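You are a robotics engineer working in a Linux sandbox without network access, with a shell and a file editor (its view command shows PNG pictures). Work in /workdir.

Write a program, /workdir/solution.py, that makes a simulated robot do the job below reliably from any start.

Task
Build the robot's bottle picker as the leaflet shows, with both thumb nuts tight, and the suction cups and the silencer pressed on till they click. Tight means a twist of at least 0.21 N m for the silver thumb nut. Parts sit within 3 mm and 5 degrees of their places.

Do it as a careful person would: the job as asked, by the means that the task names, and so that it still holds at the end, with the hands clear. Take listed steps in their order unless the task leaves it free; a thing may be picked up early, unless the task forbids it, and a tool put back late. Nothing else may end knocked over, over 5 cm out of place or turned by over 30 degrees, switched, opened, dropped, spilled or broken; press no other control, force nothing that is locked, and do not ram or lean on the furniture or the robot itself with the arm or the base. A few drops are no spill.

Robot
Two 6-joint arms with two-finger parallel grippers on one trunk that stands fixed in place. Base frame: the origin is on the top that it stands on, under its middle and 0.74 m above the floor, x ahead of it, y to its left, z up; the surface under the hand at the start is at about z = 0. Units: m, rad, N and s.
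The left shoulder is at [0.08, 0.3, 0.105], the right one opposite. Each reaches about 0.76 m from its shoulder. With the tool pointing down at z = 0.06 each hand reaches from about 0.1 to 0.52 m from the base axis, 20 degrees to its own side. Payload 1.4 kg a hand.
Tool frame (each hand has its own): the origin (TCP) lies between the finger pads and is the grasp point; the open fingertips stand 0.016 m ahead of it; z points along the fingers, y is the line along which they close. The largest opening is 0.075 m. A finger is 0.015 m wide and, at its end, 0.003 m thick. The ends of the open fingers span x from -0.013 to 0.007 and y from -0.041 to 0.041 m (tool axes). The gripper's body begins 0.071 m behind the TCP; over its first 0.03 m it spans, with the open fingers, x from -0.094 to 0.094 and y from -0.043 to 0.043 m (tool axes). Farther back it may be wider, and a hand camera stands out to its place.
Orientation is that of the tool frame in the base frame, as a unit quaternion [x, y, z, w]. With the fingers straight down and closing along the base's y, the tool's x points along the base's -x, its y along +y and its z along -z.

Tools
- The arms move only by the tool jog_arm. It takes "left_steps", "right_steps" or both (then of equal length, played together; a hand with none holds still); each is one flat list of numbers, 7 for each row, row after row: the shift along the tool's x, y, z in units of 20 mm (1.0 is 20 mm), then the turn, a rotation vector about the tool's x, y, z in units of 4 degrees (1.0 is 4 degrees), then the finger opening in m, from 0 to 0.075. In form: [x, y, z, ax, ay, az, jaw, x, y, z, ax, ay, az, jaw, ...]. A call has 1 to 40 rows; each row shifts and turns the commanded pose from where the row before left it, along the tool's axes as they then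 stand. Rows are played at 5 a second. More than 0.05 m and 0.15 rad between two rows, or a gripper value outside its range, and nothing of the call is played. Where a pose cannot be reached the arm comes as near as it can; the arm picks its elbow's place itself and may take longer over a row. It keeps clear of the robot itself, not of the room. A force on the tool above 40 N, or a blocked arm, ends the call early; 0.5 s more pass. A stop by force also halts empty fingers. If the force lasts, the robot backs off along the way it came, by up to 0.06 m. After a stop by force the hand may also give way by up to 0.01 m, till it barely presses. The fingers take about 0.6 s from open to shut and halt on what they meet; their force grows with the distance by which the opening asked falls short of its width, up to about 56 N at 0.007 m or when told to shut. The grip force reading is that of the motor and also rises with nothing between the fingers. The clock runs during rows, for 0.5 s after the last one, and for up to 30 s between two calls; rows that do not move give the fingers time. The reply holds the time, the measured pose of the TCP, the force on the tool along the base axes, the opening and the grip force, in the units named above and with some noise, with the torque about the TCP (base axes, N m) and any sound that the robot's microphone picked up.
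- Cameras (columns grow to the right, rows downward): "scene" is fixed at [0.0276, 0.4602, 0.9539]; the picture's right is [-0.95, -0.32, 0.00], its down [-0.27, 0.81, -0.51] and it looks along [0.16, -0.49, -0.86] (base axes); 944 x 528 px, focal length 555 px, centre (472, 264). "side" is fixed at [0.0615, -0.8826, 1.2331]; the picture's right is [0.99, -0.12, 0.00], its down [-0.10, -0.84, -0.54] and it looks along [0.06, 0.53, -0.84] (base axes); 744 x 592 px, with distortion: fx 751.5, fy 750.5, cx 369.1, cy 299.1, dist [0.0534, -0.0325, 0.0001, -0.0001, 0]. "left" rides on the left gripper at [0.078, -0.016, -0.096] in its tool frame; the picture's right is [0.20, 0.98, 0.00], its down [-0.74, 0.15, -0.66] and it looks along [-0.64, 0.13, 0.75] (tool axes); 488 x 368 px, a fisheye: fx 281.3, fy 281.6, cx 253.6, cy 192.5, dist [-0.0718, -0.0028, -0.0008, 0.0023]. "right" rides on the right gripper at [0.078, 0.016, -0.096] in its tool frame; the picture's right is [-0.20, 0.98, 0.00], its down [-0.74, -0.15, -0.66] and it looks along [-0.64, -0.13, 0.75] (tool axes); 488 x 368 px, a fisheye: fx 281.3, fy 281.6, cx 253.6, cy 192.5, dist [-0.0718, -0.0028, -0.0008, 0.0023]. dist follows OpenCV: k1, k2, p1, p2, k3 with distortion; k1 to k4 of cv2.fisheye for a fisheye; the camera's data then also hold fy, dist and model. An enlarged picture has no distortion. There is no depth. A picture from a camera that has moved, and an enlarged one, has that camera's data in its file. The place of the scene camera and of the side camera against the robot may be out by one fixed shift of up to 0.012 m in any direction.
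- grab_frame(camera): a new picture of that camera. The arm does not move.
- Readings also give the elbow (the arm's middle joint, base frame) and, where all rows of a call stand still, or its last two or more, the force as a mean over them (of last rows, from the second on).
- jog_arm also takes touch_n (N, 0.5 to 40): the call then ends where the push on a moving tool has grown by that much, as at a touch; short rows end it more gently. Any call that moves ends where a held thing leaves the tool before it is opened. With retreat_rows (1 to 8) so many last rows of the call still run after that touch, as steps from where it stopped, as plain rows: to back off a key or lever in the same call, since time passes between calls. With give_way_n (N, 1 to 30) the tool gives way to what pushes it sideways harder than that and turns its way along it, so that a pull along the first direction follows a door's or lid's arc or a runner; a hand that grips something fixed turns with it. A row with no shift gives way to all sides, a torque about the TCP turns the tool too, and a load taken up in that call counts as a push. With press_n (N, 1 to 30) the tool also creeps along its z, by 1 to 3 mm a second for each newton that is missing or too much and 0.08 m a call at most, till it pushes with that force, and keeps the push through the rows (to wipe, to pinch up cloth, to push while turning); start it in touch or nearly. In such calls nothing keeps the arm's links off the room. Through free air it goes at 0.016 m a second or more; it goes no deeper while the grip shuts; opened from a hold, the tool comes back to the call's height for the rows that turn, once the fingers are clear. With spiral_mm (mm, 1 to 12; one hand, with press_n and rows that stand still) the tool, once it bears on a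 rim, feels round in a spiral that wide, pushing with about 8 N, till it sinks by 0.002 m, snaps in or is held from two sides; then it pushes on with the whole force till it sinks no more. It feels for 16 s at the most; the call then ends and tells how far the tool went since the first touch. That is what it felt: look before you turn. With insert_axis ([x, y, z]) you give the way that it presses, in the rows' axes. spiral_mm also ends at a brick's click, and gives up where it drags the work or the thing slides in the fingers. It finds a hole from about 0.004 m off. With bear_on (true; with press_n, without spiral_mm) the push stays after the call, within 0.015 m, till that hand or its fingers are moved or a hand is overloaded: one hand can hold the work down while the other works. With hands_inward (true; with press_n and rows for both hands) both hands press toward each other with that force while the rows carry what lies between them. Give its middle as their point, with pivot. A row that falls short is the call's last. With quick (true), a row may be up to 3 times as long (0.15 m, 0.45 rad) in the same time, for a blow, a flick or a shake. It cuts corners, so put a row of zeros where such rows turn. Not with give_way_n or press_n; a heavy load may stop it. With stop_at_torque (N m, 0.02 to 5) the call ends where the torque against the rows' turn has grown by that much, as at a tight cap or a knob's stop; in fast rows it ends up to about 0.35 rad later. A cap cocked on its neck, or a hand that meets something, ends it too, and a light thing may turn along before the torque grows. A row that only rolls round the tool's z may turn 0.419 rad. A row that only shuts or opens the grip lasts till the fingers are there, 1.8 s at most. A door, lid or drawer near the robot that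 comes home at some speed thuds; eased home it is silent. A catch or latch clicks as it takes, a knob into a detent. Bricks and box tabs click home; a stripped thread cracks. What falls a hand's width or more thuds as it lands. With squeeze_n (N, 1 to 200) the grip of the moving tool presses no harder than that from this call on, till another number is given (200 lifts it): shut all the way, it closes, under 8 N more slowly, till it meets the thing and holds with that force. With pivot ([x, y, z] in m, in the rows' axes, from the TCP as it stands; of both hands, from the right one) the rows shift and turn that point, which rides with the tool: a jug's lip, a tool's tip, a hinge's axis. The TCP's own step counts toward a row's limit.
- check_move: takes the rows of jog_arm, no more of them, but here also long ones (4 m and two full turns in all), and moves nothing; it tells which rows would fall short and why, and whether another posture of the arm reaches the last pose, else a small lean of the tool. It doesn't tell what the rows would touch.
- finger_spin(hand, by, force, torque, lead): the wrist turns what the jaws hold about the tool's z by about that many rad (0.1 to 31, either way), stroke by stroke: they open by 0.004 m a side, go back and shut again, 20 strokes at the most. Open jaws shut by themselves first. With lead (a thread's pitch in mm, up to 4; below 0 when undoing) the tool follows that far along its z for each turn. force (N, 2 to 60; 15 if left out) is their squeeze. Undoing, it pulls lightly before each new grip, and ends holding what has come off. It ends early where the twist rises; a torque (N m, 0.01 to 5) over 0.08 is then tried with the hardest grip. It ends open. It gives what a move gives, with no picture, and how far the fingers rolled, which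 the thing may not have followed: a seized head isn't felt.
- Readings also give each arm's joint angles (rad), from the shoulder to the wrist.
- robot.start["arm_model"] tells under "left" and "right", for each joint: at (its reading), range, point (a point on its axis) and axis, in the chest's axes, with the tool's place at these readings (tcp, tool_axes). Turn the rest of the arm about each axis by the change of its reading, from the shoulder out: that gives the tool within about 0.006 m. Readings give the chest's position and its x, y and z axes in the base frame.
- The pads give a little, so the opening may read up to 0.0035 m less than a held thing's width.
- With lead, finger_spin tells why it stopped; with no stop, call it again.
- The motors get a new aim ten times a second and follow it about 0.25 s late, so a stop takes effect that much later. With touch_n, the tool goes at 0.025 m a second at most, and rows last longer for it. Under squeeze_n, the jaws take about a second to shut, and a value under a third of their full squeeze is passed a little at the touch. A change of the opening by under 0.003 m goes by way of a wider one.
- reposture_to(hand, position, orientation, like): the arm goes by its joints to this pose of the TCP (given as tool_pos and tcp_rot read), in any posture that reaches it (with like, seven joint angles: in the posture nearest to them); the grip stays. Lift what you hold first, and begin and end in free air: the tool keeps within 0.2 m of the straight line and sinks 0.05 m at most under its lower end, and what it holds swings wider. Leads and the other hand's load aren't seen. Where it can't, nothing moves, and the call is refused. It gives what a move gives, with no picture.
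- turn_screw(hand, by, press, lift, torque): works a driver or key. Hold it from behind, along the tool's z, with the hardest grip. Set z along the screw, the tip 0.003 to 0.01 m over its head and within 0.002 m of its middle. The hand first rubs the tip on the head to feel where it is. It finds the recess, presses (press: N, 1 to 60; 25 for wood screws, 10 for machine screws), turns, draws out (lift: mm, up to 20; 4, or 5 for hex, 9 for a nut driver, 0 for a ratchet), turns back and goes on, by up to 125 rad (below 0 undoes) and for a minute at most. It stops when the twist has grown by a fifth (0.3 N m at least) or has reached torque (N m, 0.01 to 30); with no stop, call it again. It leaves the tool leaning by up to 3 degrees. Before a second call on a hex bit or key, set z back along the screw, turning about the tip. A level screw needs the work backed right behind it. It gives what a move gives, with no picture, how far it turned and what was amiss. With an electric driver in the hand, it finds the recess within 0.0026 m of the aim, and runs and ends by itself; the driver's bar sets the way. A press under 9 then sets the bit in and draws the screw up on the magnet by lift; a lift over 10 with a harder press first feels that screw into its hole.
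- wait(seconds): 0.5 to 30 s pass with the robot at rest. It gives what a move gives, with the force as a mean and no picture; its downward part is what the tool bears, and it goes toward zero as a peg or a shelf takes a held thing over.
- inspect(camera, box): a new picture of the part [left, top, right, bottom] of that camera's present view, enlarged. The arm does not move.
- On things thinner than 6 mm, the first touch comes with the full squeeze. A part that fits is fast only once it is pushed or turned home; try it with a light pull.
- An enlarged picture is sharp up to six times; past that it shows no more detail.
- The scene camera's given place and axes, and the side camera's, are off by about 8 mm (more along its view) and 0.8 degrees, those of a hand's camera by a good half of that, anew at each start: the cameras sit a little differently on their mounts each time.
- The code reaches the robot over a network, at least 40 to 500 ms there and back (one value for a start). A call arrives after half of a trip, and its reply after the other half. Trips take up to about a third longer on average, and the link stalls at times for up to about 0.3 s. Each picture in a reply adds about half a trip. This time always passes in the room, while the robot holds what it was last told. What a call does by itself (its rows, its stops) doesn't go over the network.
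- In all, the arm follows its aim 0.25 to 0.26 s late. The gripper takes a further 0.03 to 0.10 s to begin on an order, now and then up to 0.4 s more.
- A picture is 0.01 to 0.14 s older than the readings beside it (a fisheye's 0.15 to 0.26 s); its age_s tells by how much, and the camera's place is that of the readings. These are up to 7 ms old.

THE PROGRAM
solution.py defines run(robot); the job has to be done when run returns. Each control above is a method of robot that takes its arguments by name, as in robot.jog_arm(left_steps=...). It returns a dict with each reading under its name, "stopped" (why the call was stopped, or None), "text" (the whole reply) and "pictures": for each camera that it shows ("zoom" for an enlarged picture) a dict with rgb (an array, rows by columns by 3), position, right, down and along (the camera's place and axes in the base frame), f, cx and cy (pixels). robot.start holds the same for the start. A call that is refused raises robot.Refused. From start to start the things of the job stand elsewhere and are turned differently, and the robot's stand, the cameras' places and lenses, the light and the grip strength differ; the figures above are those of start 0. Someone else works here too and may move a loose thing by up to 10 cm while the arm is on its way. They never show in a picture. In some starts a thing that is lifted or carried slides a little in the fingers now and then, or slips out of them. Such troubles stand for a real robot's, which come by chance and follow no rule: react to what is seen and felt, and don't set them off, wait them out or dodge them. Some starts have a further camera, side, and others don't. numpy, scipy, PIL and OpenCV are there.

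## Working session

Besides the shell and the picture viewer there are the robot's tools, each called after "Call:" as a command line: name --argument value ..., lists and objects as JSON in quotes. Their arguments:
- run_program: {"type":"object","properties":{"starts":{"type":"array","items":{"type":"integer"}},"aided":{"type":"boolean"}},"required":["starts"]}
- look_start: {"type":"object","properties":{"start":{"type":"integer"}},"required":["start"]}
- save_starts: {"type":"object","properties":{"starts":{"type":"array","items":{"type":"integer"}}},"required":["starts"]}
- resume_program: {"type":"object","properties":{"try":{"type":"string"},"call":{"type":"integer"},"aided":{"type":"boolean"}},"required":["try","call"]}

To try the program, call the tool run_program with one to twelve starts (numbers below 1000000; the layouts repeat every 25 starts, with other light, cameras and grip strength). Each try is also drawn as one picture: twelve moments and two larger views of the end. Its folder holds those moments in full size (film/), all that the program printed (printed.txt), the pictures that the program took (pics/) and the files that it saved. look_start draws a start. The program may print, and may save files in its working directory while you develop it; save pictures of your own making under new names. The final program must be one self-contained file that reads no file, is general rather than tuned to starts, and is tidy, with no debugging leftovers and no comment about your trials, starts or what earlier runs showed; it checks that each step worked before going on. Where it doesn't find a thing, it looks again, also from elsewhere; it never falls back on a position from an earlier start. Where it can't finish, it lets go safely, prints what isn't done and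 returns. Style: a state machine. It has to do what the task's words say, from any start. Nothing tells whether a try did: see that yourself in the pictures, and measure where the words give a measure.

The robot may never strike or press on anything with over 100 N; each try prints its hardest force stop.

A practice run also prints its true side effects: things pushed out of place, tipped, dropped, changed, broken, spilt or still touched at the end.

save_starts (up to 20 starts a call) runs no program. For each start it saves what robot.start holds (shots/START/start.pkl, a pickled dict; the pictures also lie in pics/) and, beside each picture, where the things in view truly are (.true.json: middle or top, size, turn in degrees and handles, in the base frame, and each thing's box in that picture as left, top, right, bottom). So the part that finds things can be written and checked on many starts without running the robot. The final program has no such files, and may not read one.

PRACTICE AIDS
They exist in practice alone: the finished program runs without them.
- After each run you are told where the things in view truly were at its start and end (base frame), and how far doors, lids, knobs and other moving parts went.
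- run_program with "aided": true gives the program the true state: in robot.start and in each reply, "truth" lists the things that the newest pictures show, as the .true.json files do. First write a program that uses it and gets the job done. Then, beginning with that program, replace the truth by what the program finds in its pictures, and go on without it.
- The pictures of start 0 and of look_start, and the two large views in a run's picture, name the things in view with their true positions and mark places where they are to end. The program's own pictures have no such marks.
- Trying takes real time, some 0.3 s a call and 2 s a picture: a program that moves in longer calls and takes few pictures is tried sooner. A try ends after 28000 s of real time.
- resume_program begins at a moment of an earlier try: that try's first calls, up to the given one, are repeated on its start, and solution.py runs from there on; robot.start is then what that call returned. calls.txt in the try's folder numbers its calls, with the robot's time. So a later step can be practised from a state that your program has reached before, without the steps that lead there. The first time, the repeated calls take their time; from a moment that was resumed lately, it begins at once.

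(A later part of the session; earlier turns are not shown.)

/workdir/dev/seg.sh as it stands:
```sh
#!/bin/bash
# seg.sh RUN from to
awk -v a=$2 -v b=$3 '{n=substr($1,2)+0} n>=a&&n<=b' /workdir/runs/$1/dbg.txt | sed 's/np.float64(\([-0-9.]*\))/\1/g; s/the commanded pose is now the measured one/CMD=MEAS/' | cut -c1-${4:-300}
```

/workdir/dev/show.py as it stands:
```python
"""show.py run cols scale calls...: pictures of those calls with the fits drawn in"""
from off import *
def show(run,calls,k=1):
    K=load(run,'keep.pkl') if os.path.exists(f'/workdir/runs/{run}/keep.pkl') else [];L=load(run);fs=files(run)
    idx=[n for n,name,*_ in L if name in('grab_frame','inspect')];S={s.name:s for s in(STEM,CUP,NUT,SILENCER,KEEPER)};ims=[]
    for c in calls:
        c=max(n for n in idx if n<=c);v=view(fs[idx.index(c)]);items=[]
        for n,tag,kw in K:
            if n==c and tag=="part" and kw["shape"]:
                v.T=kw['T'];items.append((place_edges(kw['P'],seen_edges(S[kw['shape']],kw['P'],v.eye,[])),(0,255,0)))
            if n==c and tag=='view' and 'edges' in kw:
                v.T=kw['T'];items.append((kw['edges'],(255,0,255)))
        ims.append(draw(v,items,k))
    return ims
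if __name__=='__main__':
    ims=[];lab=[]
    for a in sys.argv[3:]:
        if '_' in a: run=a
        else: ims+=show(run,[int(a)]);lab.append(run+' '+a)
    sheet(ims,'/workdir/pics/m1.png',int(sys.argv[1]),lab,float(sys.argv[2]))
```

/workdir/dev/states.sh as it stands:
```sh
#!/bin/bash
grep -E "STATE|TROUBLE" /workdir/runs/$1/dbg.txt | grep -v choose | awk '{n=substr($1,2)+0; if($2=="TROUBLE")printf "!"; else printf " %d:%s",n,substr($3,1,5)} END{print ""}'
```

```bash
cd /workdir && cp -r src /tmp/src_021 && dev/seg.sh 020_start53 272 312 200 | grep -v "^ *$" | head -70
```

```text
[272] identify [-241.07  263.33   14.  ] ('cup stem', 0.55, array([-254.19,  269.79,    9.05]), 98)
[272] parts [(' nut', [-81, -239, 7]), (' cup', [100, -232, 13]), (' cup', [110, -313, 12]), (' cup', [57, -160, 12]), (' cup', [-281, -230, 13]), (' cup', [-192, -350, 13]), (' cup', [110, -501, 13])
[272] STATE choose right 497.9
[273]    >> check_move {} ['left hand would fall short: row 4, 5, 6, 7, 8, 9, 10, 11, 12, 13, 14, 15, 16, 17 (row 4: the arm would meet the other arm; short by 0.131 m and 0.384 rad; another posture o
[274]    >> check_move {} ['left hand would fall short: row 4, 5, 6, 7, 8, 9, 10, 11, 12, 13, 14, 15, 16, 17 (row 4: the arm would meet the other arm; short by 0.128 m and 0.367 rad; another posture o
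[275]    >> check_move {} ['left hand would fall short: row 4, 5, 6, 7, 8, 9, 10, 11, 12, 13, 14, 15, 16, 17 (row 4: the arm would meet the other arm; short by 0.126 m and 0.367 rad; another posture o
[276]    >> check_move {} ['left hand would fall short: row 4, 5, 6, 7, 8, 9, 10, 11, 12, 13, 14, 15, 16, 17 (row 4: the arm would meet the other arm; short by 0.131 m and 0.384 rad; another posture o
[277]    >> check_move {} ['left hand would fall short: row 4, 5, 6, 7, 8, 9, 10, 11, 12, 13, 14, 15, 16, 17 (row 4: the arm would meet the other arm; short by 0.127 m and 0.367 rad; another posture o
[278]    >> check_move {} ['left hand would fall short: row 4, 5, 6, 7, 8, 9, 10, 11, 12, 13, 14, 15, 16, 17 (row 4: the arm would meet the other arm; short by 0.134 m and 0.384 rad; another posture o
[279]    >> check_move {} ['left hand would fall short: row 4, 5, 6, 7, 8, 9, 10, 11, 12, 13, 14, 15, 16, 17 (row 4: the arm would meet the other arm; short by 0.128 m and 0.367 rad; another posture o
[280]    >> check_move {} ['left hand would fall short: row 4, 5, 6, 7, 8, 9, 10, 11, 12, 13, 14, 15, 16, 17 (row 4: the arm would meet the other arm; short by 0.124 m and 0.367 rad; another posture o
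[281]    >> check_move {} ['left hand would fall short: row 4, 5, 6, 7, 8, 9, 10, 11, 12, 13, 14, 15, 16, 17 (row 4: the arm would meet the other arm; short by 0.126 m and 0.367 rad; another posture o
[282]    >> check_move {} ['left hand would fall short: row 4, 5, 6, 7, 8, 9, 10, 11, 12, 13, 14, 15, 16, 17 (row 4: the arm would meet the other arm; short by 0.124 m and 0.367 rad; another posture o
[283]    >> check_move {} ['left hand would fall short: row 4, 5, 6, 7, 8, 9, 10, 11, 12, 13, 14, 15, 16, 17 (row 4: the arm would meet the other arm; short by 0.123 m and 0.367 rad; another posture o
[284]    >> check_move {} ['left hand would fall short: row 4, 5, 6, 7, 8, 9, 10, 11, 12, 13, 14, 15, 16, 17 (row 4: the arm would meet the other arm; short by 0.122 m and 0.349 rad; another posture o
[285]    >> check_move {} ['left hand would fall short: row 4, 5, 6, 7, 8, 9, 10, 11, 12, 13, 14, 15, 16, 17 (row 4: the arm would meet the other arm; short by 0.132 m and 0.384 rad; another posture o
[286]    >> check_move {} ['left hand would fall short: row 4, 5, 6, 7, 8, 9, 10, 11, 12, 13, 14, 15, 16, 17 (row 4: the arm would meet the other arm; short by 0.128 m and 0.367 rad; another posture o
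[287]    >> check_move {} ['every row is in reach']
[287] grasp right 6.09 [-284.33   26.79    9.4 ] [ 1.71 -0.29  0.92 -0.61  0.01 -0.74]
[287] STATE fetch right 497.9
[289] track cup stem 0.55 [ 0.9  -0.18 -0.07] [ 0.97  2.19 -0.95]
[289] identify [-284.33   26.79    9.4 ] ('cup stem', 0.56, array([-283.36,   28.99,    8.43]), 99)
[291] feel [-1.11  0.89  0.09] [ 1.3 -0.3  0.5]
[292] settle [ 0.12  0.02 -0.21] 0.16
[293] shut 20.1 [-0.7  0.5 -0.1]
[293] STATE choose right 523.1
[293] STATE hand_over right 523.1
[295] hold cup stem [0.18 0.14] 0.2 [ -0.08 344.82 -26.7   -5.67  -1.68   8.66]
[297] offer [ 0.76 -0.89  4.9 ] 0.34
[298] settle [ 0.66 -2.29 -0.85] 2.42
[299] settle [ 0.71 -0.6   1.28] 1.13
[300] offer [0.59 4.85 2.49] 0.27
[301] TROUBLE the left camera does not find the cup stem in the other hand
[301] STATE recover right 543.6
[304] STATE choose right 546.4
[305] STATE hand_over right 553.7
[307] hold cup stem [0.19 0.15] 0.22 [ -1.81 194.46  24.27  -2.44  -0.94   7.49]
[309] offer [ 1.56 -0.1   5.31] 0.33
[310] TROUBLE the left camera does not find the cup stem in the other hand
[310] STATE recover right 565.2
```

```bash
cd /workdir && cat dev/off.py dev/devlog.py dev/mock.py
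```

```text
"""offline helpers"""
import sys,json,glob,os,pickle,time
sys.path.insert(0,'/workdir/dev')
from lib import *
from PIL import Image
def load(run,name='log.pkl'):
    f=open(f'/workdir/runs/{run}/{name}','rb');L=[]
    while True:
        try:L.append(pickle.load(f))
        except (EOFError,pickle.UnpicklingError):return L
def picture(f):
    d=json.load(open(f[:-4]+'.json'));d['rgb']=np.array(Image.open(f).convert('RGB'));return d
def view(f):
    v=View(picture(f));v.file=f;return v
def files(run):
    return sorted([f for f in glob.glob(f'/workdir/runs/{run}/pics/*.png') if not os.path.basename(f).startswith('000')],key=lambda f:int(os.path.basename(f).split('_')[0]))
def views(run):
    L=load(run);fs=files(run);out=[];k=0
    for n,name,kw,d,tag,t in L:
        if 'left_tool_pos' in d: last=d
        if name in('grab_frame','inspect') and k<len(fs):
            v=view(fs[k]);k+=1;v.n=n;v.cam=kw['camera'];v.zoom=name=='inspect';v.read=last;v.truth=d.get('truth');out.append(v)
    return out
def start_of(run):
    s=load(run)[0][3]
    for c in s['pictures']: s['pictures'][c]['rgb']=picture(f'/workdir/runs/{run}/pics/000_{c}.png')['rgb']
    return s
class Fake:
    def __init__(s,start): s.start=start
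def cell_truth(truth):
    kp=np.array([t for t in truth if 'keeper' in t['name']][0]['centre']);return shift(kp[0]+.105,kp[1],0)
def draw(v,items,k=2,C=None):
    """items: list of (edges in cell frame, colour)"""
    im=cv2.resize(np.ascontiguousarray(v.rgb),None,fx=k,fy=k,interpolation=cv2.INTER_CUBIC)
    for e,col in items:
        for u in v.pixels(e[:,:3]):
            if np.isfinite(u).all() and abs(u).max()<5000: cv2.circle(im,tuple(int(x) for x in ((u+.5)*k-.5)*16),12,col,-1,cv2.LINE_AA,4)
    return im
def sheet(ims,out,cols,labels=None,scale=1):
    if scale!=1: ims=[cv2.resize(i,None,fx=scale,fy=scale,interpolation=cv2.INTER_AREA) for i in ims]
    h=max(i.shape[0] for i in ims);w=max(i.shape[1] for i in ims);M=np.zeros((h*((len(ims)+cols-1)//cols),w*cols,3),np.uint8)
    for k,i in enumerate(ims):
        i=np.ascontiguousarray(i).copy()
        if labels: cv2.putText(i,str(labels[k]),(3,14),0,.45,(0,0,0),3,cv2.LINE_AA);cv2.putText(i,str(labels[k]),(3,14),0,.45,(255,255,0),1,cv2.LINE_AA)
        M[k//cols*h:k//cols*h+i.shape[0],k%cols*w:k%cols*w+i.shape[1]]=i
    Image.fromarray(M).save(out)
def job_at(run,call,state=None):
    import lib
    if not hasattr(lib,'restore'):
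        keepers={k:getattr(lib,k) for k in('dbg','keep','snapshot')};exec(open('/workdir/dev/devlog.py').read(),lib.__dict__);lib.__dict__.update(keepers)
    j=Job(Fake(start_of(run)));n,st=lib.restore(j,run,call,state);j.L=load(run);j.link.reading=[d for k,_,_,d,*_ in j.L if k<=n and 'left_tool_pos' in d][-1];return j

# ---- development harness
import pickle as _pk, time as _tm
np.set_printoptions(precision=2, suppress=True, linewidth=200)
cv2.setNumThreads(1)
_LOG = {}
def dbg(*a):
    if 'f' not in _LOG: _LOG['f'] = open('dbg.txt', 'w')
    print('[%d]' % _LOG.get('n', 0), *[round(float(x), 2) if isinstance(x, (float, np.floating)) else x for x in a], file=_LOG['f'], flush=True)
def keep(tag, **kw):
    if 'k' not in _LOG: _LOG['k'] = open('keep.pkl', 'wb')
    _pk.dump((_LOG.get('n', 0), tag, kw), _LOG['k']); _LOG['k'].flush()
def _named():
    return {k: v for k, v in globals().items() if k in ('STEM', 'NUT', 'CUP', 'SILENCER', 'KEEPER', 'LEAFLET', 'KEEPER_REST') or (isinstance(v, type) and k[0] != '_' and k not in ('Rotation', 'ConvexHull'))}
def snapshot(job, state):
    """the job's state at the start of each state, for resuming and offline study"""
    import io, zlib
    names = {id(v): k for k, v in _named().items()}; names[id(job.link)] = 'LINK'
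    class P(_pk.Pickler):
        def persistent_id(s, o):
            return 'NONE' if isinstance(o, np.ndarray) and o.ndim == 3 and o.size > 1e5 else names.get(id(o))
    b = io.BytesIO(); P(b).dump(job.__dict__)
    if 's' not in _LOG: _LOG['s'] = open('snap.pkl', 'wb')
    _pk.dump((_LOG.get('n', 0), state, zlib.compress(b.getvalue())), _LOG['s']); _LOG['s'].flush()
def restore(job, folder, call, state=None):
    import io, zlib
    f = open('/workdir/runs/%s/snap.pkl' % folder, 'rb'); names = dict(_named(), LINK=job.link, NONE=None)
    class U(_pk.Unpickler):
        def persistent_load(s, k): return names[k]
    while True:
        n, st, data = _pk.load(f)
        if n >= call and state in (None, st):
            job.__dict__.update(U(io.BytesIO(zlib.decompress(data))).load()); return n, st
_STD = ('t:', 'left_', 'right_', 'chest', 'left joints', 'right joints', 'taken')
class Logged:
    def __init__(s, robot):
        s.r = robot; s.start = robot.start; s.Refused = robot.Refused; s.f = open('log.pkl', 'wb'); _LOG['n'] = 0; s.put('start', {}, robot.start)
    def put(s, name, kw, r):
        d = {k: v for k, v in r.items() if k != 'pictures'}
        d['pictures'] = {c: {k: v for k, v in p.items() if k != 'rgb'} for c, p in r.get('pictures', {}).items()}
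        if 'truth' in r: _LOG['truth'] = r['truth']
        _pk.dump((_LOG['n'], name, kw, d, None, _tm.time()), s.f); s.f.flush()
        odd = [l for l in r['text'].split('\n') if not l.startswith(_STD) and 'times; it has' not in l]
        if odd or r.get('stopped'): dbg('   >>', name, {k: v for k, v in kw.items() if 'steps' not in k}, odd)
    def __getattr__(s, name):
        def f(**kw):
            _LOG['n'] += 1; r = getattr(s.r, name)(**kw); s.put(name, kw, r); return r
        return f
"""kinematic mock: planner and state logic on saved or random layouts. mock.py [-v] start..."""
from off import *
import lib,collections,traceback
SH={'cup stem':STEM,'suction cup':CUP,'silver thumb nut':NUT,'exhaust silencer':SILENCER}
LEAF={0:(152,35,0),1:(172,10,-35),2:(160,-42,85),3:(172,-7,-38),4:(163,-31,-33),5:(105,-60,0),6:(178,-3,5),7:(171,-59,27),8:(178,-21,16),9:(156,-40,15),10:(164,21,-28),11:(153,28,115)}
class Rob:
    class Refused(Exception):pass
    def __init__(s,start):s.start=start;s.r={k:v for k,v in start.items() if k!='pictures'};s.r['text']='';s.r['stopped']=None;s.n=0
    def reposture_to(s,**k):return s.r
    def check_move(s,**k):return {'text':'all rows fine'}
    def jog_arm(s,**k):
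        s.n+=1;r=s.r=dict(s.r)
        for h in('left','right'):
            if h+'_steps' in k:
                T=pose(Rotation.from_quat(r[h+'_tcp_rot']).as_matrix(),r[h+'_tool_pos']);rows=np.reshape(k[h+'_steps'],(-1,7))
                for x in rows:
                    assert norm(x[:3])*.02<=.05 and norm(x[3:6])*4*DEG<=.15;T=T@twist(np.r_[x[3:6]*4*DEG,x[:3]*.02])
                r[h+'_tcp_rot']=Rotation.from_matrix(T[:3,:3]).as_quat();r[h+'_tool_pos']=T[:3,3];r['t']+=len(rows)*.2+.8
                if x[6]>0: r[h+'_width']=x[6]
        return r
def layout(st):
    s=pickle.load(open(f'/workdir/shots/{st%12}/start.pkl','rb'));tr={}
    for f in glob.glob(f'/workdir/shots/{st%12}/pics/*.true.json'):
        j=json.load(open(f));j=j if isinstance(j,list) else j.get('things',j)
        for t in j: tr[(t['name'],tuple(t['centre']))]=t
    B=inverse(cell_truth(list(tr.values())));P=[];rng=np.random.default_rng(st)
    if st>=12: B=B@shift(*rng.uniform(-.025,.025,2),0)
    w=World();x,y,a=LEAF[st%12];L=pose(rot_z(a*MM),(x*MM,y*MM,0));w.leaflet.put(L);w.add_robot(*[B@shift(.06,y,0) for y in(.3,-.3)])
    for t in tr.values():
        if t['name'] in SH:
            sh=SH[t['name']];c=apply(inverse(cell_truth(list(tr.values()))),t['centre']);tilt=t['tilt']*DEG*(t['tilt']>8)
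            for k in range(200):
                if st>=12: tilt=rng.choice(sh.tilts)*(rng.random()<.15);c=c+np.r_[rng.normal(0,.012,2),0]
                R=rot_z(rng.uniform(0,7))@rot_y(tilt);T=pose(R,(*c[:2],sh.resting(R) if st>=12 or k>100 else c[2]))@shift(z=-sh.height/2)
                if clearance(apply(T,sh.points),w.solids())>(-.001 if st<12 else .003):break
            w.parts.append(Part(sh,T));P.append((sh,T))
    return s,B,L,P
def random_layout(st):
    s=pickle.load(open('/workdir/shots/0/start.pkl','rb'));rng=np.random.default_rng(st)
    B=inverse(shift(rng.choice([.335]*6+[.285]),rng.choice([-.25,-.25,-.2,-.15,-.15,-.15,-.05,-.05,-.05,.05,.15,.25]),0))
    w=World();L=pose(rot_z(rng.uniform(-.1,.1)),(rng.choice([rng.uniform(.1,.18),.17,.16]),rng.uniform(-.06,.06),0));w.leaflet.put(L);w.add_robot(*[B@shift(.06,y,0) for y in(.3,-.3)]);P=[]
    feet=[GUARDED_FOOT.at(B@shift(.06,y,.105)) for y in(.3,-.3)]
    for sh,n in SMALL_PARTS.items():
        for k in range(n):
            tilt=(sh.tilts[0]*(sh is STEM and rng.random()<.12)) if st<2000 else rng.choice(sh.tilts)*(rng.random()<.3)
            while True:
                c=np.array([rng.uniform(-.3,.24),rng.uniform(*{STEM:(-.15,.48),CUP:(-.5,0)}.get(sh,(-.45,.45))),0])
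                r=min(norm(c-apply(B,(.06,y,0))) for y in(.3,-.3));R=rot_z(rng.uniform(0,7))@rot_y(tilt);T=pose(R,(*c[:2],sh.resting(R)))@shift(z=-sh.height/2);pts=apply(T,sh.points)
                if .112<r<.55 and norm(c-B[:3,3])>.1 and c[0]-B[0,3]>0 and clearance(pts,w.solids())>.004 and clearance(pts,w.leaflet.solids+feet)>.02 and min(so.distance(pts*(1,1,0)+.02*UP).min() for so in w.solids())>.002 and all(norm((c-apply(T2,UP*s2.height/2))[:2])-sh.radius-s2.radius>.022 for s2,T2 in P):break
            w.parts.append(Part(sh,T));P.append((sh,T))
    return s,B,L,P
class MJ(Job):
    def find_fixture(s):
        s.world.leaflet.put(s.L);s.hands=l,r=[Hand(s.link,n,s.B) for n in('left','right')];l.other,r.other=r,l;s.world.add_robot(*[h.model.foot for h in s.hands])
        for h in s.hands:h.model.sightings=[0]*6
        for sh,T in s.P:s.world.parts.append(Part(sh,T))
        return 'choose'
    def search(s):
        for p in s.gone:
            print('   STUCK',p.shape.name,(p.middle*1e3).round(),'tilt',round(np.arccos(np.clip(p.T[2,2],-1,1))/DEG),'yaw',round(np.arctan2(p.T[1,2],p.T[0,2])/DEG),'r',[round(float(norm((p.T-h.model.base)[:2,3])),2) for h in s.hands],'grasps',[len(list(grasps(s.world,h,p))) for h in s.hands],'gap',round(clearance(apply(p.T,p.shape.points),s.world.solids())*1e3))
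            site=s.world.open_sites()[0];site.part=p;p.put(site.T);p.state='fitted';s.world.parts.append(p)
        return 'choose' 
    def forget(s,*p):s.gone=p;Job.forget(s,*p)
    def screw(s):s.site.fast=True;s.let_go(s.site.T);return 'check'
lib.sight=lambda *a:None;lib.measure_hold=lambda *a:True;lib.locate_part=lambda v,sh,T,*a:(T,None);lib.match=lambda *a:1
_co=lib.close_on
def co(hand,part,P,grip):hand.link.robot.r[hand.name+'_width']=grip.width-.0015;_co(hand,part,P,grip)
lib.close_on=co;lib.look_at=lambda *a:True;lib.press_on=lambda h,m:setattr(h.link,'clicked',True);lib.look_at_site=lambda w,h,site,p:site.T.copy()
class V:T=np.eye(4)
Hand.look=lambda *a:V();lib.sight=Hand.look
if __name__=='__main__':
  for st in [int(a) for a in sys.argv[1:] if a!='-v']:
    s,B,L,P=(layout if st<100 else random_layout)(st);r=Rob(s);j=MJ(r);j.B,j.L,j.P=B,L,P;C=collections.Counter();t=time.time();leans=[]
    def d(*a):
        if a[0]=='STATE':
            C[a[1]]+=1
            if a[1]=='align' and slant(j.hand.hold)>.1:leans.append(j.hand.held.shape.name[-3:]+str(round(slant(j.hand.hold)/DEG)))
        if '-v' in sys.argv and a[0] in('STATE','grasp'):print(*a)
    lib.dbg=d;lib.print=lambda t:('built' in t or 'as it lies' in t) or print(t[:150])
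    try:j.run()
    except Exception:print(traceback.format_exc(-2)[-400:])
    print(st,'calls',r.n,'t %d cpu %d'%(r.r['t'],time.time()-t),{k:v for k,v in C.items() if k in('set_down','hand_over','recover','lay_down')},leans,flush=True)
```

```bash
cd /workdir/dev && dev=1; ../dev/seg.sh 020_start50 540 572 160 | grep -v check_move | head -50; ../dev/seg.sh 020_start58 318 345 160| grep -v check_move; python3 show.py 4 0.55 020_start53 289 295 297 300 020_start50 549 552 020_start58 331 333
```

```text
[541] sight left 34 1.0 [ 0.12 -0.13 -0.25  0.1  -0.12  0.2 ]
[543] sight left 526 0.85 [-1.53  3.67 -4.97 -0.2  -0.84 -0.5 ]
[544] identify [-68.14  50.89  14.  ] ('cup stem', 0.66, array([-70.07,  35.88,   9.14]), 98)
[546] sight left 478 0.78 [-1.97 -0.19 -2.43  1.56 -0.07  1.72]
[546] parts [(' cup', [-191, -22, 12]), ('ncer', [80, 100, 25]), (' cup', [122, -246, 13]), (' cup', [41, -261, 12]), (' cup', [67, -181, 12]), (' nut', [-43, -
[546] STATE choose left 891.9
[546] grasp left 6.46 [125.12  42.35   8.64] [-0.66  0.86 -0.56 -0.56 -0.03 -0.13]
[546] STATE fetch left 891.9
[548] track cup stem 0.69 [ 0.12  0.3  -0.09] [0.11 0.57 1.27]
[548] identify [125.12  42.35   8.64] ('cup stem', 0.68, array([125.21,  42.94,   9.95]), 98)
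[550] feel [ 0.69 -1.17  1.08] [ 1.6 -2.2  0.4]
[551] settle [-0.28 -0.08 -0.7 ] 0.45
[552] shut 20.2 [ 1.8 -2.2  2.3]
[552] STATE choose left 908.8
[552] STATE hand_over left 908.8
[554] hold cup stem [0.45 0.47] 0.5 [-17.15 186.9  -29.76  -1.94  -3.01   4.48]
[554] STATE choose left 912.8
[554] STATE hand_over left 912.8
[556] hold cup stem [0.52 0.45] 0.52 [-0.28 -0.4  -9.05 -0.3   0.13 -0.42]
[558] offer [-5.87  2.45 -3.1 ] 0.27
[559] TROUBLE the right camera does not find the cup stem in the other hand
[559] STATE recover left 922.2
[562] STATE choose left 924.8
[563] STATE hand_over left 929.8
[565] hold cup stem [0.53 0.47] 0.53 [-0.34 -1.4  -9.38 -0.49  0.07 -0.15]
[567] offer [-6.53  3.5  -4.5 ] 0.31
[568] TROUBLE the right camera does not find the cup stem in the other hand
[568] STATE recover left 938.5
[571] STATE choose left 941.1
[572] STATE hand_over left 946.1
[319] sight left 195 0.92 [3.61 1.12 0.03 0.37 0.27 0.17]
[319] hold cup stem [0.74 0.71] 0.74 [ 2.99 -0.19  0.03 -0.03  0.36 -0.36]
[320] settle [0.13 0.31 1.66] 0.92
[321] settle [-0.16 -0.48 -0.53] 0.61
[322] settle [ 0.44 -0.39 -1.26] 0.88
[323] settle [-0.06 -0.48 -1.07] 0.87
[323] STATE seat left 761.4
[324]    >> jog_arm {'touch_n': 6} ["stopped in row 7 (left hand): the force on the tool changed by as much as was asked; the commanded pose now lies on the row
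[324] feel [-0.75  2.03 -0.4 ] [ 0.2 -0.7  2.1]
[326] STATE check left 768.0
[327] sight left 187 0.94 [ 0.58 -2.54  0.57 -0.33  0.08  0.07]
[327] check cup stem at y = 125 mm 0.86 [ 0.3  -4.01 -0.   -0.22  0.69  0.34]
[327] STATE choose left 768.0
[327] grasp left 8.29 [91.59 30.62  8.72] [ 0.24  0.39  0.29 -0.67 -0.3   1.55]
[327] STATE fetch left 768.0
[329] track cup stem 0.54 [-0.03 -0.01 -0.18] [-0.07 -0.81 -0.31]
[329] identify [91.59 30.62  8.72] ('cup stem', 0.54, array([91.52, 29.81,  8.43]), 98)
[331]    >> jog_arm {'touch_n': 6} ["stopped in row 9 (left hand): the force on the tool changed by as much as was asked; the commanded pose now lies on the row
[331] feel [-0.26  0.84  2.32] [0.  0.4 1.2]
[332] settle [-0.46  0.35  1.43] 0.92
[333] shut 19.7 [-0.5  0.4 -0.3]
[333] STATE choose left 785.9
[333] STATE hand_over left 785.9
[335] hold cup stem [0.16 0.14] 0.16 [-0.2   0.4  10.65  0.15  3.04  0.36]
[337] offer [-3.73  7.39 -1.52] 0.34
[338] settle [-1.46  1.53  1.15] 2.19
[339] settle [ 0.76  0.1  -0.47] 0.8
[340] offer [ 0.17  1.88 -1.62] 0.29
[341] TROUBLE the right camera does not find the cup stem in the other hand
[341] STATE recover left 803.4
[344] STATE choose left 807.1
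[345] STATE hand_over left 811.6
```

View /workdir/pics/m1.png

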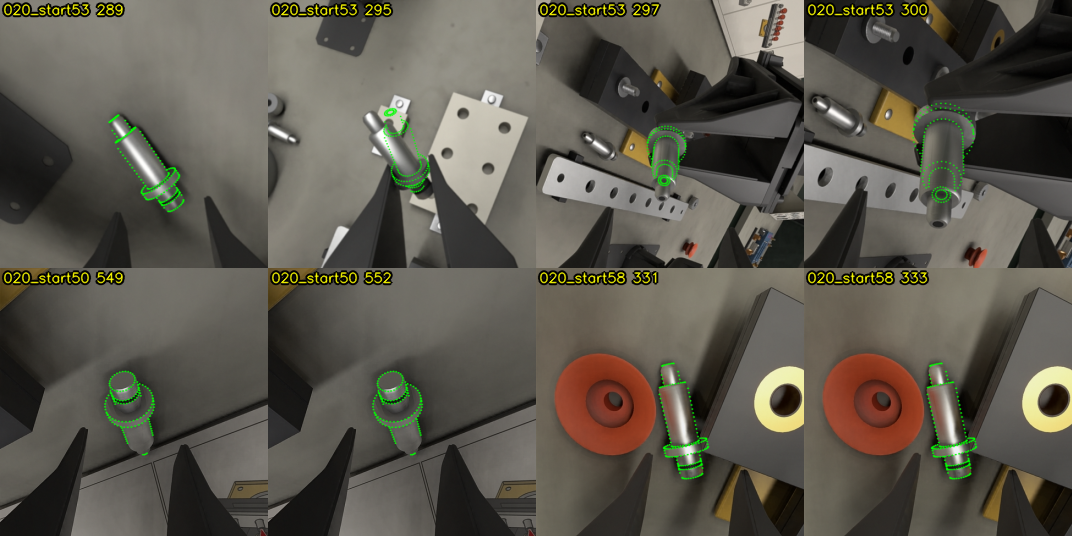

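```bash
cd /workdir/dev && python3 show.py 4 0.55 020_start50 554 556 558 567 020_start58 335 337 340 347
```

```text
(no output)
```

View /workdir/pics/m1.png

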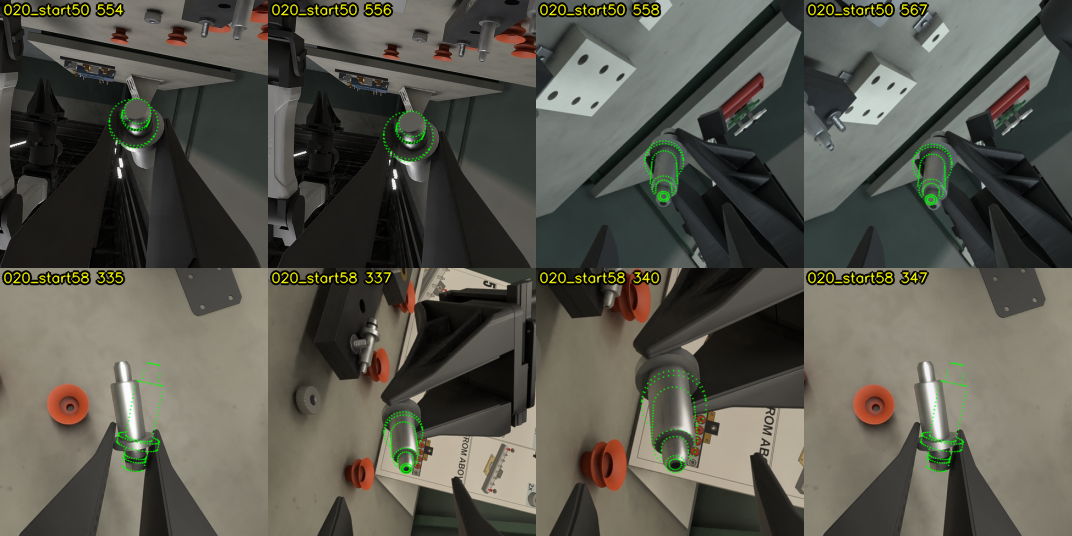

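```bash
cd /workdir && for r in 51 54 61; do echo "== $r"; dev/states.sh 020_start$r | tr ' ' '\n' | tail -12 | tr '\n' ' '; echo; grep -E "FORCED" runs/020_start$r/dbg.txt | tail -2; done; grep identify runs/020_start51/dbg.txt | tail -32 | cut -c1-130 | sed 's/array//; s/  */ /g'
```

```text
== 51
639:hand_ 654:set_d! 655:recov 660:searc 717:fetch 723:hand_ 738:align 742:seat 745:check 746:searc 806:searc 873:finis 
[571] FORCED DROP cup stem 0.8 [ -38.01 -279.24   47.63]
[655] FORCED DROP cup stem 0.42 [-162.09  145.49  139.09]
== 54
187:check 188:fetch 193:align 199:seat 202:check 203:fetch 209:align 213:seat 216:check 217:searc 294:searc 370:finis 
[88] FORCED DROP cup stem 0.89 [ -1.85 -74.55  96.17]
== 61
529:check 531:fetch 536:align 542:seat 545:check 546:fetch 552:hand_! 553:recov 558:searc 614:searc 681:searc 740:finis 
[473] FORCED DROP suction cup 0.59 [  46.13 -134.82  149.5 ]
[553] FORCED DROP suction cup 0.62 [-45.47  27.08 213.71]
[636] identify [ -42.23 -280.7 8.47] ('cup stem', 0.71, ([ -40.15, -279.43, 8.94]), 98)
[663] identify [-165.92 130.91 14. ] ('silencer', 0.36, ([-179.64, 127.36, 10.38]), 88)
[666] identify [-169.82 144.13 14. ] ('cup stem', 0.45, ([-178.48, 123.29, 7.86]), 97)
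[667] identify [-117.41 332.13 28.7 ] ('thumb nut', 0.44, ([-121.65, 359.52, 16.42]), 33)
[702] identify [ 21.19 207.22 14. ] ('thumb nut', 0.43, ([ 21.27, 181.49, 8.79]), 0)
[705] identify [-145.39 157.87 14. ] ('cup stem', 0.67, ([-179.89, 123.89, 8.8 ]), 98)
[715] identify [ 38.28 -56.82 21.2 ] ('thumb nut', 0.5, ([ 43.51, -71.06, 15.04]), 0)
[720] identify [-179.89 123.89 8.8 ] ('cup stem', 0.56, ([-178.83, 126.93, 8.73]), 98)
[749] identify [-120.17 326.46 28.7 ] ('thumb nut', 0.52, ([-130.72, 310.5 , 40.1 ]), 35)
[756] identify [-115.13 324.41 28.7 ] ('thumb nut', 0.5, ([-111.06, 298.65, 11. ]), 53)
[759] identify [ -11.15 -441.84 14. ] ('thumb nut', 0.53, ([ -22.88, -453.79, 8.26]), 0)
[775] identify [ 27.66 203.05 14. ] ('silencer', 0.58, ([ 8.44, 184.37, 11.29]), 80)
[785] identify [ 37.8 -58.6 21.2] ('thumb nut', 0.55, ([ 42. , -73.12, 13.59]), 1)
[788] identify [ 14.1 -201.78 14. ] None
[789] identify [ -97.18 -207.64 14. ] ('silencer', 0.3, ([ -89.06, -186.67, 24.84]), 1)
[790] identify [ -13.14 -204.41 14. ] None
[809] identify [-157.86 -48.43 14. ] ('silencer', 0.84, ([-155.99, -36.53, 25.43]), 0)
[812] identify [ 83.18 143.98 14. ] ('thumb nut', 0.68, ([ 79.98, 139.59, 7.64]), 0)
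[815] identify [-113.15 333.79 28.7 ] ('thumb nut', 0.49, ([-107.85, 365.97, 19.92]), 48)
[822] identify [-112.74 325.87 28.7 ] ('thumb nut', 0.35, ([-105.25, 324.69, 25.47]), 0)
[823] identify [37.91 54.71 21.2 ] ('thumb nut', 0.54, ([40.86, 69.48, 10.05]), 0)
[829] identify [-130.67 -236.02 14. ] ('suction cup', 0.93, ([-134.26, -243.98, 11.79]), 0)
[830] identify [ 75.7 -287.21 14. ] ('suction cup', 0.91, ([ 76.99, -298.29, 11.85]), 0)
[831] identify [ 85.46 -49.06 14. ] ('suction cup', 0.66, ([ 88.53, -48.37, 17.36]), 83)
[832] identify [ 97.44 -186.02 14. ] ('thumb nut', 0.66, ([ 103.54, -193.47, 8.27]), 0)
[835] identify [-217.6 -447.48 14. ] ('suction cup', 0.91, ([-220.58, -462.65, 12.96]), 0)
[836] identify [ 78.31 -419.87 14. ] ('suction cup', 0.89, ([ 98.14, -443.96, 12.13]), 0)
[839] identify [ -17.19 -463.84 14. ] ('suction cup', 0.93, ([ -19.3 , -477.18, 11.37]), 0)
[840] identify [ 90.62 -414.92 14. ] None
[845] identify [ 87.21 -59.65 14. ] ('suction cup', 0.8, ([ 87.41, -46.93, 17.08]), 83)
[857] identify [-100.17 205.65 14. ] ('thumb nut', 0.29, ([-96.63, 198.09, 6.39]), 0)
[869] identify [-197.44 -447.85 14. ] None
```

```bash
cd /workdir && grep identify runs/020_start54/dbg.txt | tail -16 | cut -c1-130 | sed 's/array//; s/  */ /g'; echo; grep -E "identify|parts|FORCED" runs/020_start50/dbg.txt | head -50 | cut -c1-420 | sed 's/array//; s/  */ /g' | awk '/parts/||/FORCED/||NR>16' | head -30; cat dev/tr.py
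```

```text
[306] identify [ -36.36 -227.06 14. ] None
[309] identify [ 21.06 -445.75 14. ] ('suction cup', 0.9, ([ 20.08, -457.4 , 11.48]), 0)
[310] identify [ -49.31 -366.5 14. ] None
[315] identify [-138.69 444.64 14. ] ('silencer', 0.85, ([-142.31, 453.19, 27.81]), 1)
[316] identify [-115.49 324.04 28.7 ] ('thumb nut', 0.5, ([-117.76, 296.46, 15.24]), 51)
[324] identify [-66.15 -76.56 14. ] ('silencer', 0.44, ([-87.34, -46.99, 22.61]), 1)
[325] identify [ 37.07 -57.37 21.2 ] ('thumb nut', 0.54, ([ 41.68, -70.3 , 13.09]), 0)
[333] identify [37.34 55.17 21.2 ] ('thumb nut', 0.51, ([41.96, 68.99, 13.59]), 1)
[334] identify [-69.74 -56.1 14. ] ('silencer', 0.43, ([-44.35, -51.8 , 10.29]), 78)
[337] identify [-103.73 -206.21 14. ] ('silencer', 0.35, ([ -94.23, -192.65, 24.38]), 0)
[338] identify [ -11.9 -204.03 14. ] None
[344] identify [-115.98 327.68 28.7 ] ('silencer', 0.4, ([-105.3 , 321.36, 28.46]), 96)
[356] identify [ 18.75 -427.97 14. ] None
[357] identify [ -54.7 -366.75 14. ] None
[360] identify [-348.59 67.83 14. ] None
[368] identify [ 95.31 -203.87 14. ] ('silencer', 0.39, ([ 92.51, -224.69, 9.12]), 88)

[67] parts [(' cup', [-191, -22, 12]), ('ncer', [80, 100, 25]), ('stem', [104, 141, 26]), (' cup', [122, -246, 13]), (' cup', [41, -261, 12]), (' cup', [67, -181, 12]), ('stem', [-223, 42, 28]), ('stem', [-161, 253, 28]), ('stem', [-227, 195, 28]), (' nut', [-43, -336, 8]), (' cup', [17, -400, 12]), (' cup', [-90, -499, 13]), (' nut', [47, 203, 8]), ('stem', [-101, 407, 27]), ('stem', [95, 362, 28])]
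[73] identify [-101.31 407.34 27.85] ('cup stem', 0.88, ([-100.67, 407.32, 28.5 ]), 0)
[154] identify [ 95.56 362.74 28.26] ('cup stem', 0.87, ([ 95.91, 362.15, 28.3 ]), 0)
[238] identify [-161.3 253.02 28.22] ('cup stem', 0.89, ([-161.18, 252.8 , 28.11]), 0)
[243] FORCED DROP cup stem 0.7 [-12.18 54.34 150.02]
[259] identify [-88.98 206.53 14. ] ('thumb nut', 0.33, ([-104.36, 200.94, 8.18]), 174)
[262] identify [37.24 55.54 21.2 ] ('silencer', 0.53, ([42.57, 85.22, 24.65]), 172)
[292] identify [ 29.22 -207.57 14. ] ('silencer', 0.3, ([ 24.2 , -194.91, 25.87]), 1)
[293] identify [ 64.17 -208.86 14. ] None
[294] identify [ -1.75 -208.46 14. ] ('thumb nut', 0.45, ([ 20.87, -186.62, 7.17]), 0)
[306] identify [-83.95 194.07 14. ] ('cup stem', 0.28, ([-86.24, 187.27, 26.34]), 1)
[306] parts [(' cup', [-191, -22, 12]), ('ncer', [80, 100, 25]), ('stem', [104, 141, 26]), (' cup', [122, -246, 13]), (' cup', [41, -261, 12]), (' cup', [67, -181, 12]), ('stem', [-223, 42, 28]), ('stem', [-227, 195, 28]), (' nut', [-43, -336, 8]), (' cup', [17, -400, 12]), (' cup', [-90, -499, 13]), (' nut', [47, 203, 8])]
[312] identify [-227.39 195.68 28.79] ('cup stem', 0.82, ([-228.08, 194.84, 28.22]), 0)
[317] FORCED DROP cup stem 0.96 [ 2.73 -23.27 96.55]
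[332] identify [-58.82 -84.19 14. ] ('cup stem', 0.59, ([-62.33, -76.81, 7.88]), 98)
[346] identify [ -90.82 -198.32 14. ] ('thumb nut', 0.42, ([ -83.49, -212.76, 30.13]), 45)
[359] identify [37.43 54.52 21.2 ] ('thumb nut', 0.47, ([40.37, 70.22, 18.49]), 0)
[369] identify [ 22.09 -202.11 14. ] ('thumb nut', 0.43, ([ 20.33, -185.89, 7.41]), 1)
[370] identify [ -2.29 -210.77 14. ] ('thumb nut', 0.44, ([ 20.72, -185.5 , 7.82]), 0)
[388] parts [(' cup', [-191, -22, 12]), ('ncer', [80, 100, 25]), ('stem', [104, 141, 26]), (' cup', [122, -246, 13]), (' cup', [41, -261, 12]), (' cup', [67, -181, 12]), ('stem', [-223, 42, 28]), (' nut', [-43, -336, 8]), (' cup', [17, -400, 12]), (' cup', [-90, -499, 13]), (' nut', [47, 203, 8]), ('stem', [-62, -76, 7])]
[390] identify [-223.78 42.51 28.86] ('cup stem', 0.89, ([-223.2 , 44.07, 28.09]), 0)
[395] FORCED DROP cup stem 0.92 [ 3. -123.71 95.53]
[413] identify [104.58 141.24 26.65] ('cup stem', 0.82, ([103.68, 142.08, 26.82]), 0)
[419] FORCED DROP cup stem 0.4 [ 65.98 87.88 122.16]
[427] identify [111.92 50.75 14. ] ('cup stem', 0.64, ([125.12, 42.35, 8.64]), 98)
[428] identify [ 82.23 180.35 14. ] ('silencer', 0.79, ([ 76.36, 179.75, 11.68]), 90)
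[454] identify [ 34.64 -205.15 14. ] None
[455] identify [ -1.65 -208.7 14. ] ('thumb nut', 0.51, ([ 20.84, -178.33, 10.8 ]), 37)
[459] identify [37.4 54.17 21.2 ] ('silencer', 0.51, ([42.51, 84.5 , 25.33]), 173)
[481] parts [(' cup', [-191, -22, 12]), ('ncer', [80, 100, 25]), (' cup', [122, -246, 13]), (' cup', [41, -261, 12]), (' cup', [67, -181, 12]), (' nut', [-43, -336, 8]), (' cup', [17, -400, 12]), (' cup', [-90, -499, 13]), (' nut', [47, 203, 8]), ('stem', [-62, -76, 7]), ('stem', [125, 42, 8]), ('ncer', [76, 179, 11])]
"""changes of the truth along an aided run"""
from off import *
L=load(sys.argv[1]);pat=sys.argv[2] if len(sys.argv)>2 else '';a=int(sys.argv[3]) if len(sys.argv)>3 else 0;b=int(sys.argv[4]) if len(sys.argv)>4 else 9999
B=inverse(cell_truth(L[0][3]['truth']));old=None
for n,name,kw,d,_,t in L:
    cur={(t['name'],tuple(t['centre']),t['tilt']) for t in d.get('truth',[]) if pat in t['name']}
    if old is not None and a<=n<=b:
        for c in cur-old: print(n,name,c[0],apply(B,c[1])*1e3,c[2])
    old=cur|(old or set()) if False else cur
```

```bash
cd /workdir && dev/seg.sh 020_start50 67 160 150 | grep -v "sight\|check_move" | head -40
```

```text
[67] identify [ 96.9  366.18  14.  ] ('cup stem', 0.83, array([ 95.56, 362.74,  28.26]), 0)
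[67] parts [(' cup', [-191, -22, 12]), ('ncer', [80, 100, 25]), ('stem', [104, 141, 26]), (' cup', [122, -246, 13]), (' cup', [41, -261, 12]), (' cup'
[67] STATE choose left 109.9
[71] grasp left 0.68 [-101.31  407.34   27.85] [ 0.3  -0.1   0.71 -0.6   0.02 -0.03]
[71] STATE fetch left 109.9
[73] track cup stem 0.88 [ 0.03 -0.45 -0.  ] [ 0.64 -0.02  0.64]
[73] identify [-101.31  407.34   27.85] ('cup stem', 0.88, array([-100.67,  407.32,   28.5 ]), 0)
[75] feel [ 0.05  0.98 -1.24] [-0.1 -0.3  0.4]
[76] shut 12.5 [ 0.6 -1.3  0.4]
[76] STATE choose left 121.8
[76] STATE align left 121.8
[78] hold cup stem [0.82 0.79] 0.82 [ 0.42  0.46  0.05 -0.26  0.03 -0.18]
[79] settle [ 0.15 -0.29  0.43] 0.45
[79] STATE seat left 127.5
[80] feel [ 1.12  0.71 -0.56] [-0.9 -0.4  2.1]
[82] STATE check left 132.5
[83] check cup stem at y = 125 mm 0.84 [-3.4  -4.34  0.    1.24  0.69  0.96]
[83] STATE choose left 132.5
[152] grasp left 0.75 [ 95.56 362.74  28.26] [ 0.02  0.59 -0.17 -0.42  0.01 -0.02]
[152] STATE fetch left 132.5
[154] track cup stem 0.87 [-0.17 -0.18 -0.  ] [ 0.34 -0.59  0.04]
[154] identify [ 95.56 362.74  28.26] ('cup stem', 0.87, array([ 95.91, 362.15,  28.3 ]), 0)
[156] feel [ 0.85 -2.27  0.39] [-0.1  0.6 -0.5]
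[157] settle [-0.32 -0.97 -1.4 ] 1.24
[158] shut 12.6 [0.9 0.  1.2]
[158] STATE choose left 148.2
[158] STATE align left 148.2
[160] hold cup stem [0.69 0.66] 0.69 [-1.88  1.26 -0.2  -0.53  0.07 -0.12]
```

```bash
cd /workdir/dev && python3 show.py 4 0.55 020_start51 715 785 831 845 020_start54 324 334 325 344
```

```text
(no output)
```

View /workdir/pics/m1.png

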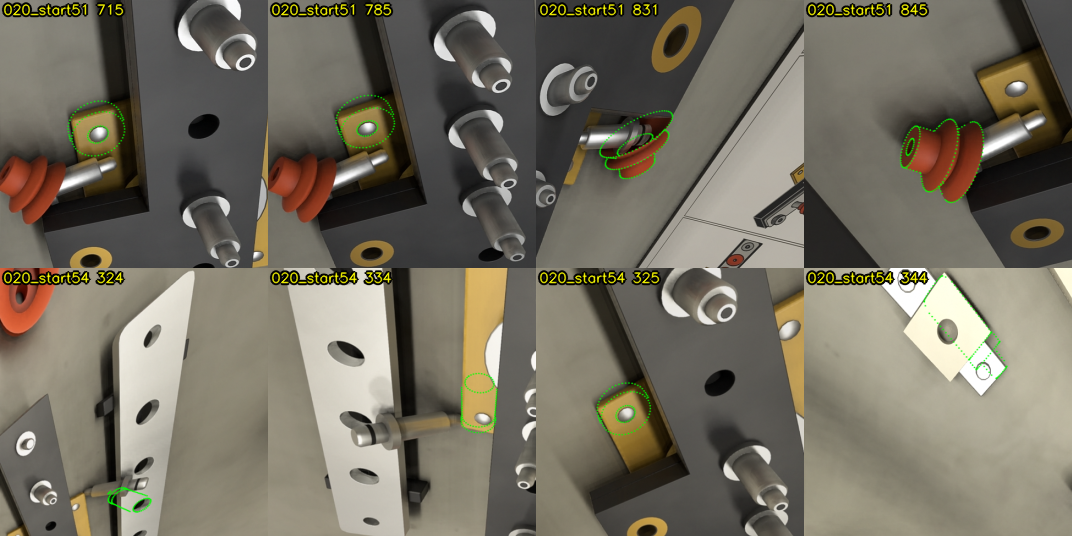

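```bash
cd /workdir && for r in 50 53 55 57; do echo "== $r"; grep -n "as it lies" runs/020_start$r/dbg.txt | head -2; done; grep -h "identify.*cup stem" runs/020_start53/dbg.txt | grep -E "\-6[0-9]\.|\-5[0-9]\." | head -3|cut -c1-140;  grep -h "identify.*cup stem" runs/020_start55/dbg.txt | grep -E "12[0-9]\." | head -3|cut -c1-140;  grep -h "identify.*cup stem" runs/020_start57/dbg.txt | grep -E "\-3[0-9]\." | head -3|cut -c1-140
```

```text
== 50
507:[602] TROUBLE no hand can take the cup stem as it lies
580:[725] TROUBLE no hand can take the cup stem as it lies
== 53
== 55
231:[238] TROUBLE no hand can take the cup stem as it lies
246:[257] TROUBLE no hand can take the cup stem as it lies
== 57
233:[274] TROUBLE no hand can take the cup stem as it lies
266:[334] TROUBLE no hand can take the cup stem as it lies
[183] identify [-60.89 119.71  14.  ] ('cup stem', 0.58, array([-59.27, 122.59,   8.59]), 98)
[238] identify [108.25 166.42  14.  ] ('cup stem', 0.56, array([121.42, 164.08,   9.43]), 98)
[257] identify [107.59 185.85  14.  ] ('cup stem', 0.5, array([121.42, 162.21,   9.04]), 98)
[264] identify [105.75 182.71  14.  ] ('cup stem', 0.6, array([121.62, 163.26,   8.78]), 98)
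[40] identify [-45.47 115.53  14.  ] ('cup stem', 0.75, array([-37.44, 134.96,  27.12]), 0)
[96] identify [-55.91 118.6   14.  ] ('cup stem', 0.64, array([-39.26, 115.68,   9.24]), 98)
[210] identify [-39.26 115.68   9.24] ('cup stem', 0.45, array([-41.78,  96.29,   9.24]), 99)grep: warning: stray \ before -
```

```bash
cd /workdir/dev && ../dev/seg.sh 020_start57 208 236 150 | grep -v "sight\|check_move" | head -30; grep -h "identify.*cup stem" ../runs/020_start57/dbg.txt | sed -n 10,16p | cut -c1-130; python3 show.py 4 0.55 020_start50 544 332 020_start53 183 020_start55 238 264 020_start57 96 210 274
```

```text
[208] grasp left 4.69 [-39.26 115.68   9.24] [-0.14 -0.34  0.98 -1.07 -0.01 -0.02]
[208] STATE fetch left 424.7
[210] track cup stem 0.32 [0.73 4.47 2.89] [-4.05 -9.57  0.69]
[210] identify [-39.26 115.68   9.24] ('cup stem', 0.45, array([-41.78,  96.29,   9.24]), 99)
[210] STATE choose left 430.2
[211] grasp left 8.53 [-41.78  96.29   9.24] [-0.44 -0.12  0.78 -0.65 -0.01 -1.7 ]
[211] STATE fetch left 430.2
[214] track cup stem 0.19 [ 2.39 -3.19  2.67] [-5.09 -2.51 -0.31]
[214] identify [-41.78  96.29   9.24] ('thumb nut', 0.45, array([-47.93, 105.25,  23.65]), 86)
[214] TROUBLE the cup stem is not where it was
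[214] STATE recover left 440.4
[216] STATE choose left 443.8
[216] STATE search left 443.8
[220] identify [-39.83 112.62  14.  ] ('cup stem', 0.57, array([-32.38, 111.02,  14.14]), 70)
[225] identify [-54.55  83.14  14.  ] ('thumb nut', 0.45, array([-41.57,  62.21,  18.95]), 83)
[230] identify [-92.9  201.81  14.  ] ('cup stem', 0.31, array([-90.86, 188.16,  26.1 ]), 1)
[165] identify [104.86 436.09  28.04] ('cup stem', 0.85, array([104.89, 434.41,  27.82]), 0)
[179] identify [167.64 300.88  27.47] ('cup stem', 0.85, array([166.6 , 298.62,  27.25]), 0)
[196] identify [-157.04  189.85   26.01] ('cup stem', 0.78, array([-157.15,  187.24,   28.15]), 0)
[210] identify [-39.26 115.68   9.24] ('cup stem', 0.45, array([-41.78,  96.29,   9.24]), 99)
[220] identify [-39.83 112.62  14.  ] ('cup stem', 0.57, array([-32.38, 111.02,  14.14]), 70)
[230] identify [-92.9  201.81  14.  ] ('cup stem', 0.31, array([-90.86, 188.16,  26.1 ]), 1)
[283] identify [-46.78  93.29  14.  ] ('cup stem', 0.7, array([-32.87, 110.36,  15.45]), 66)
```

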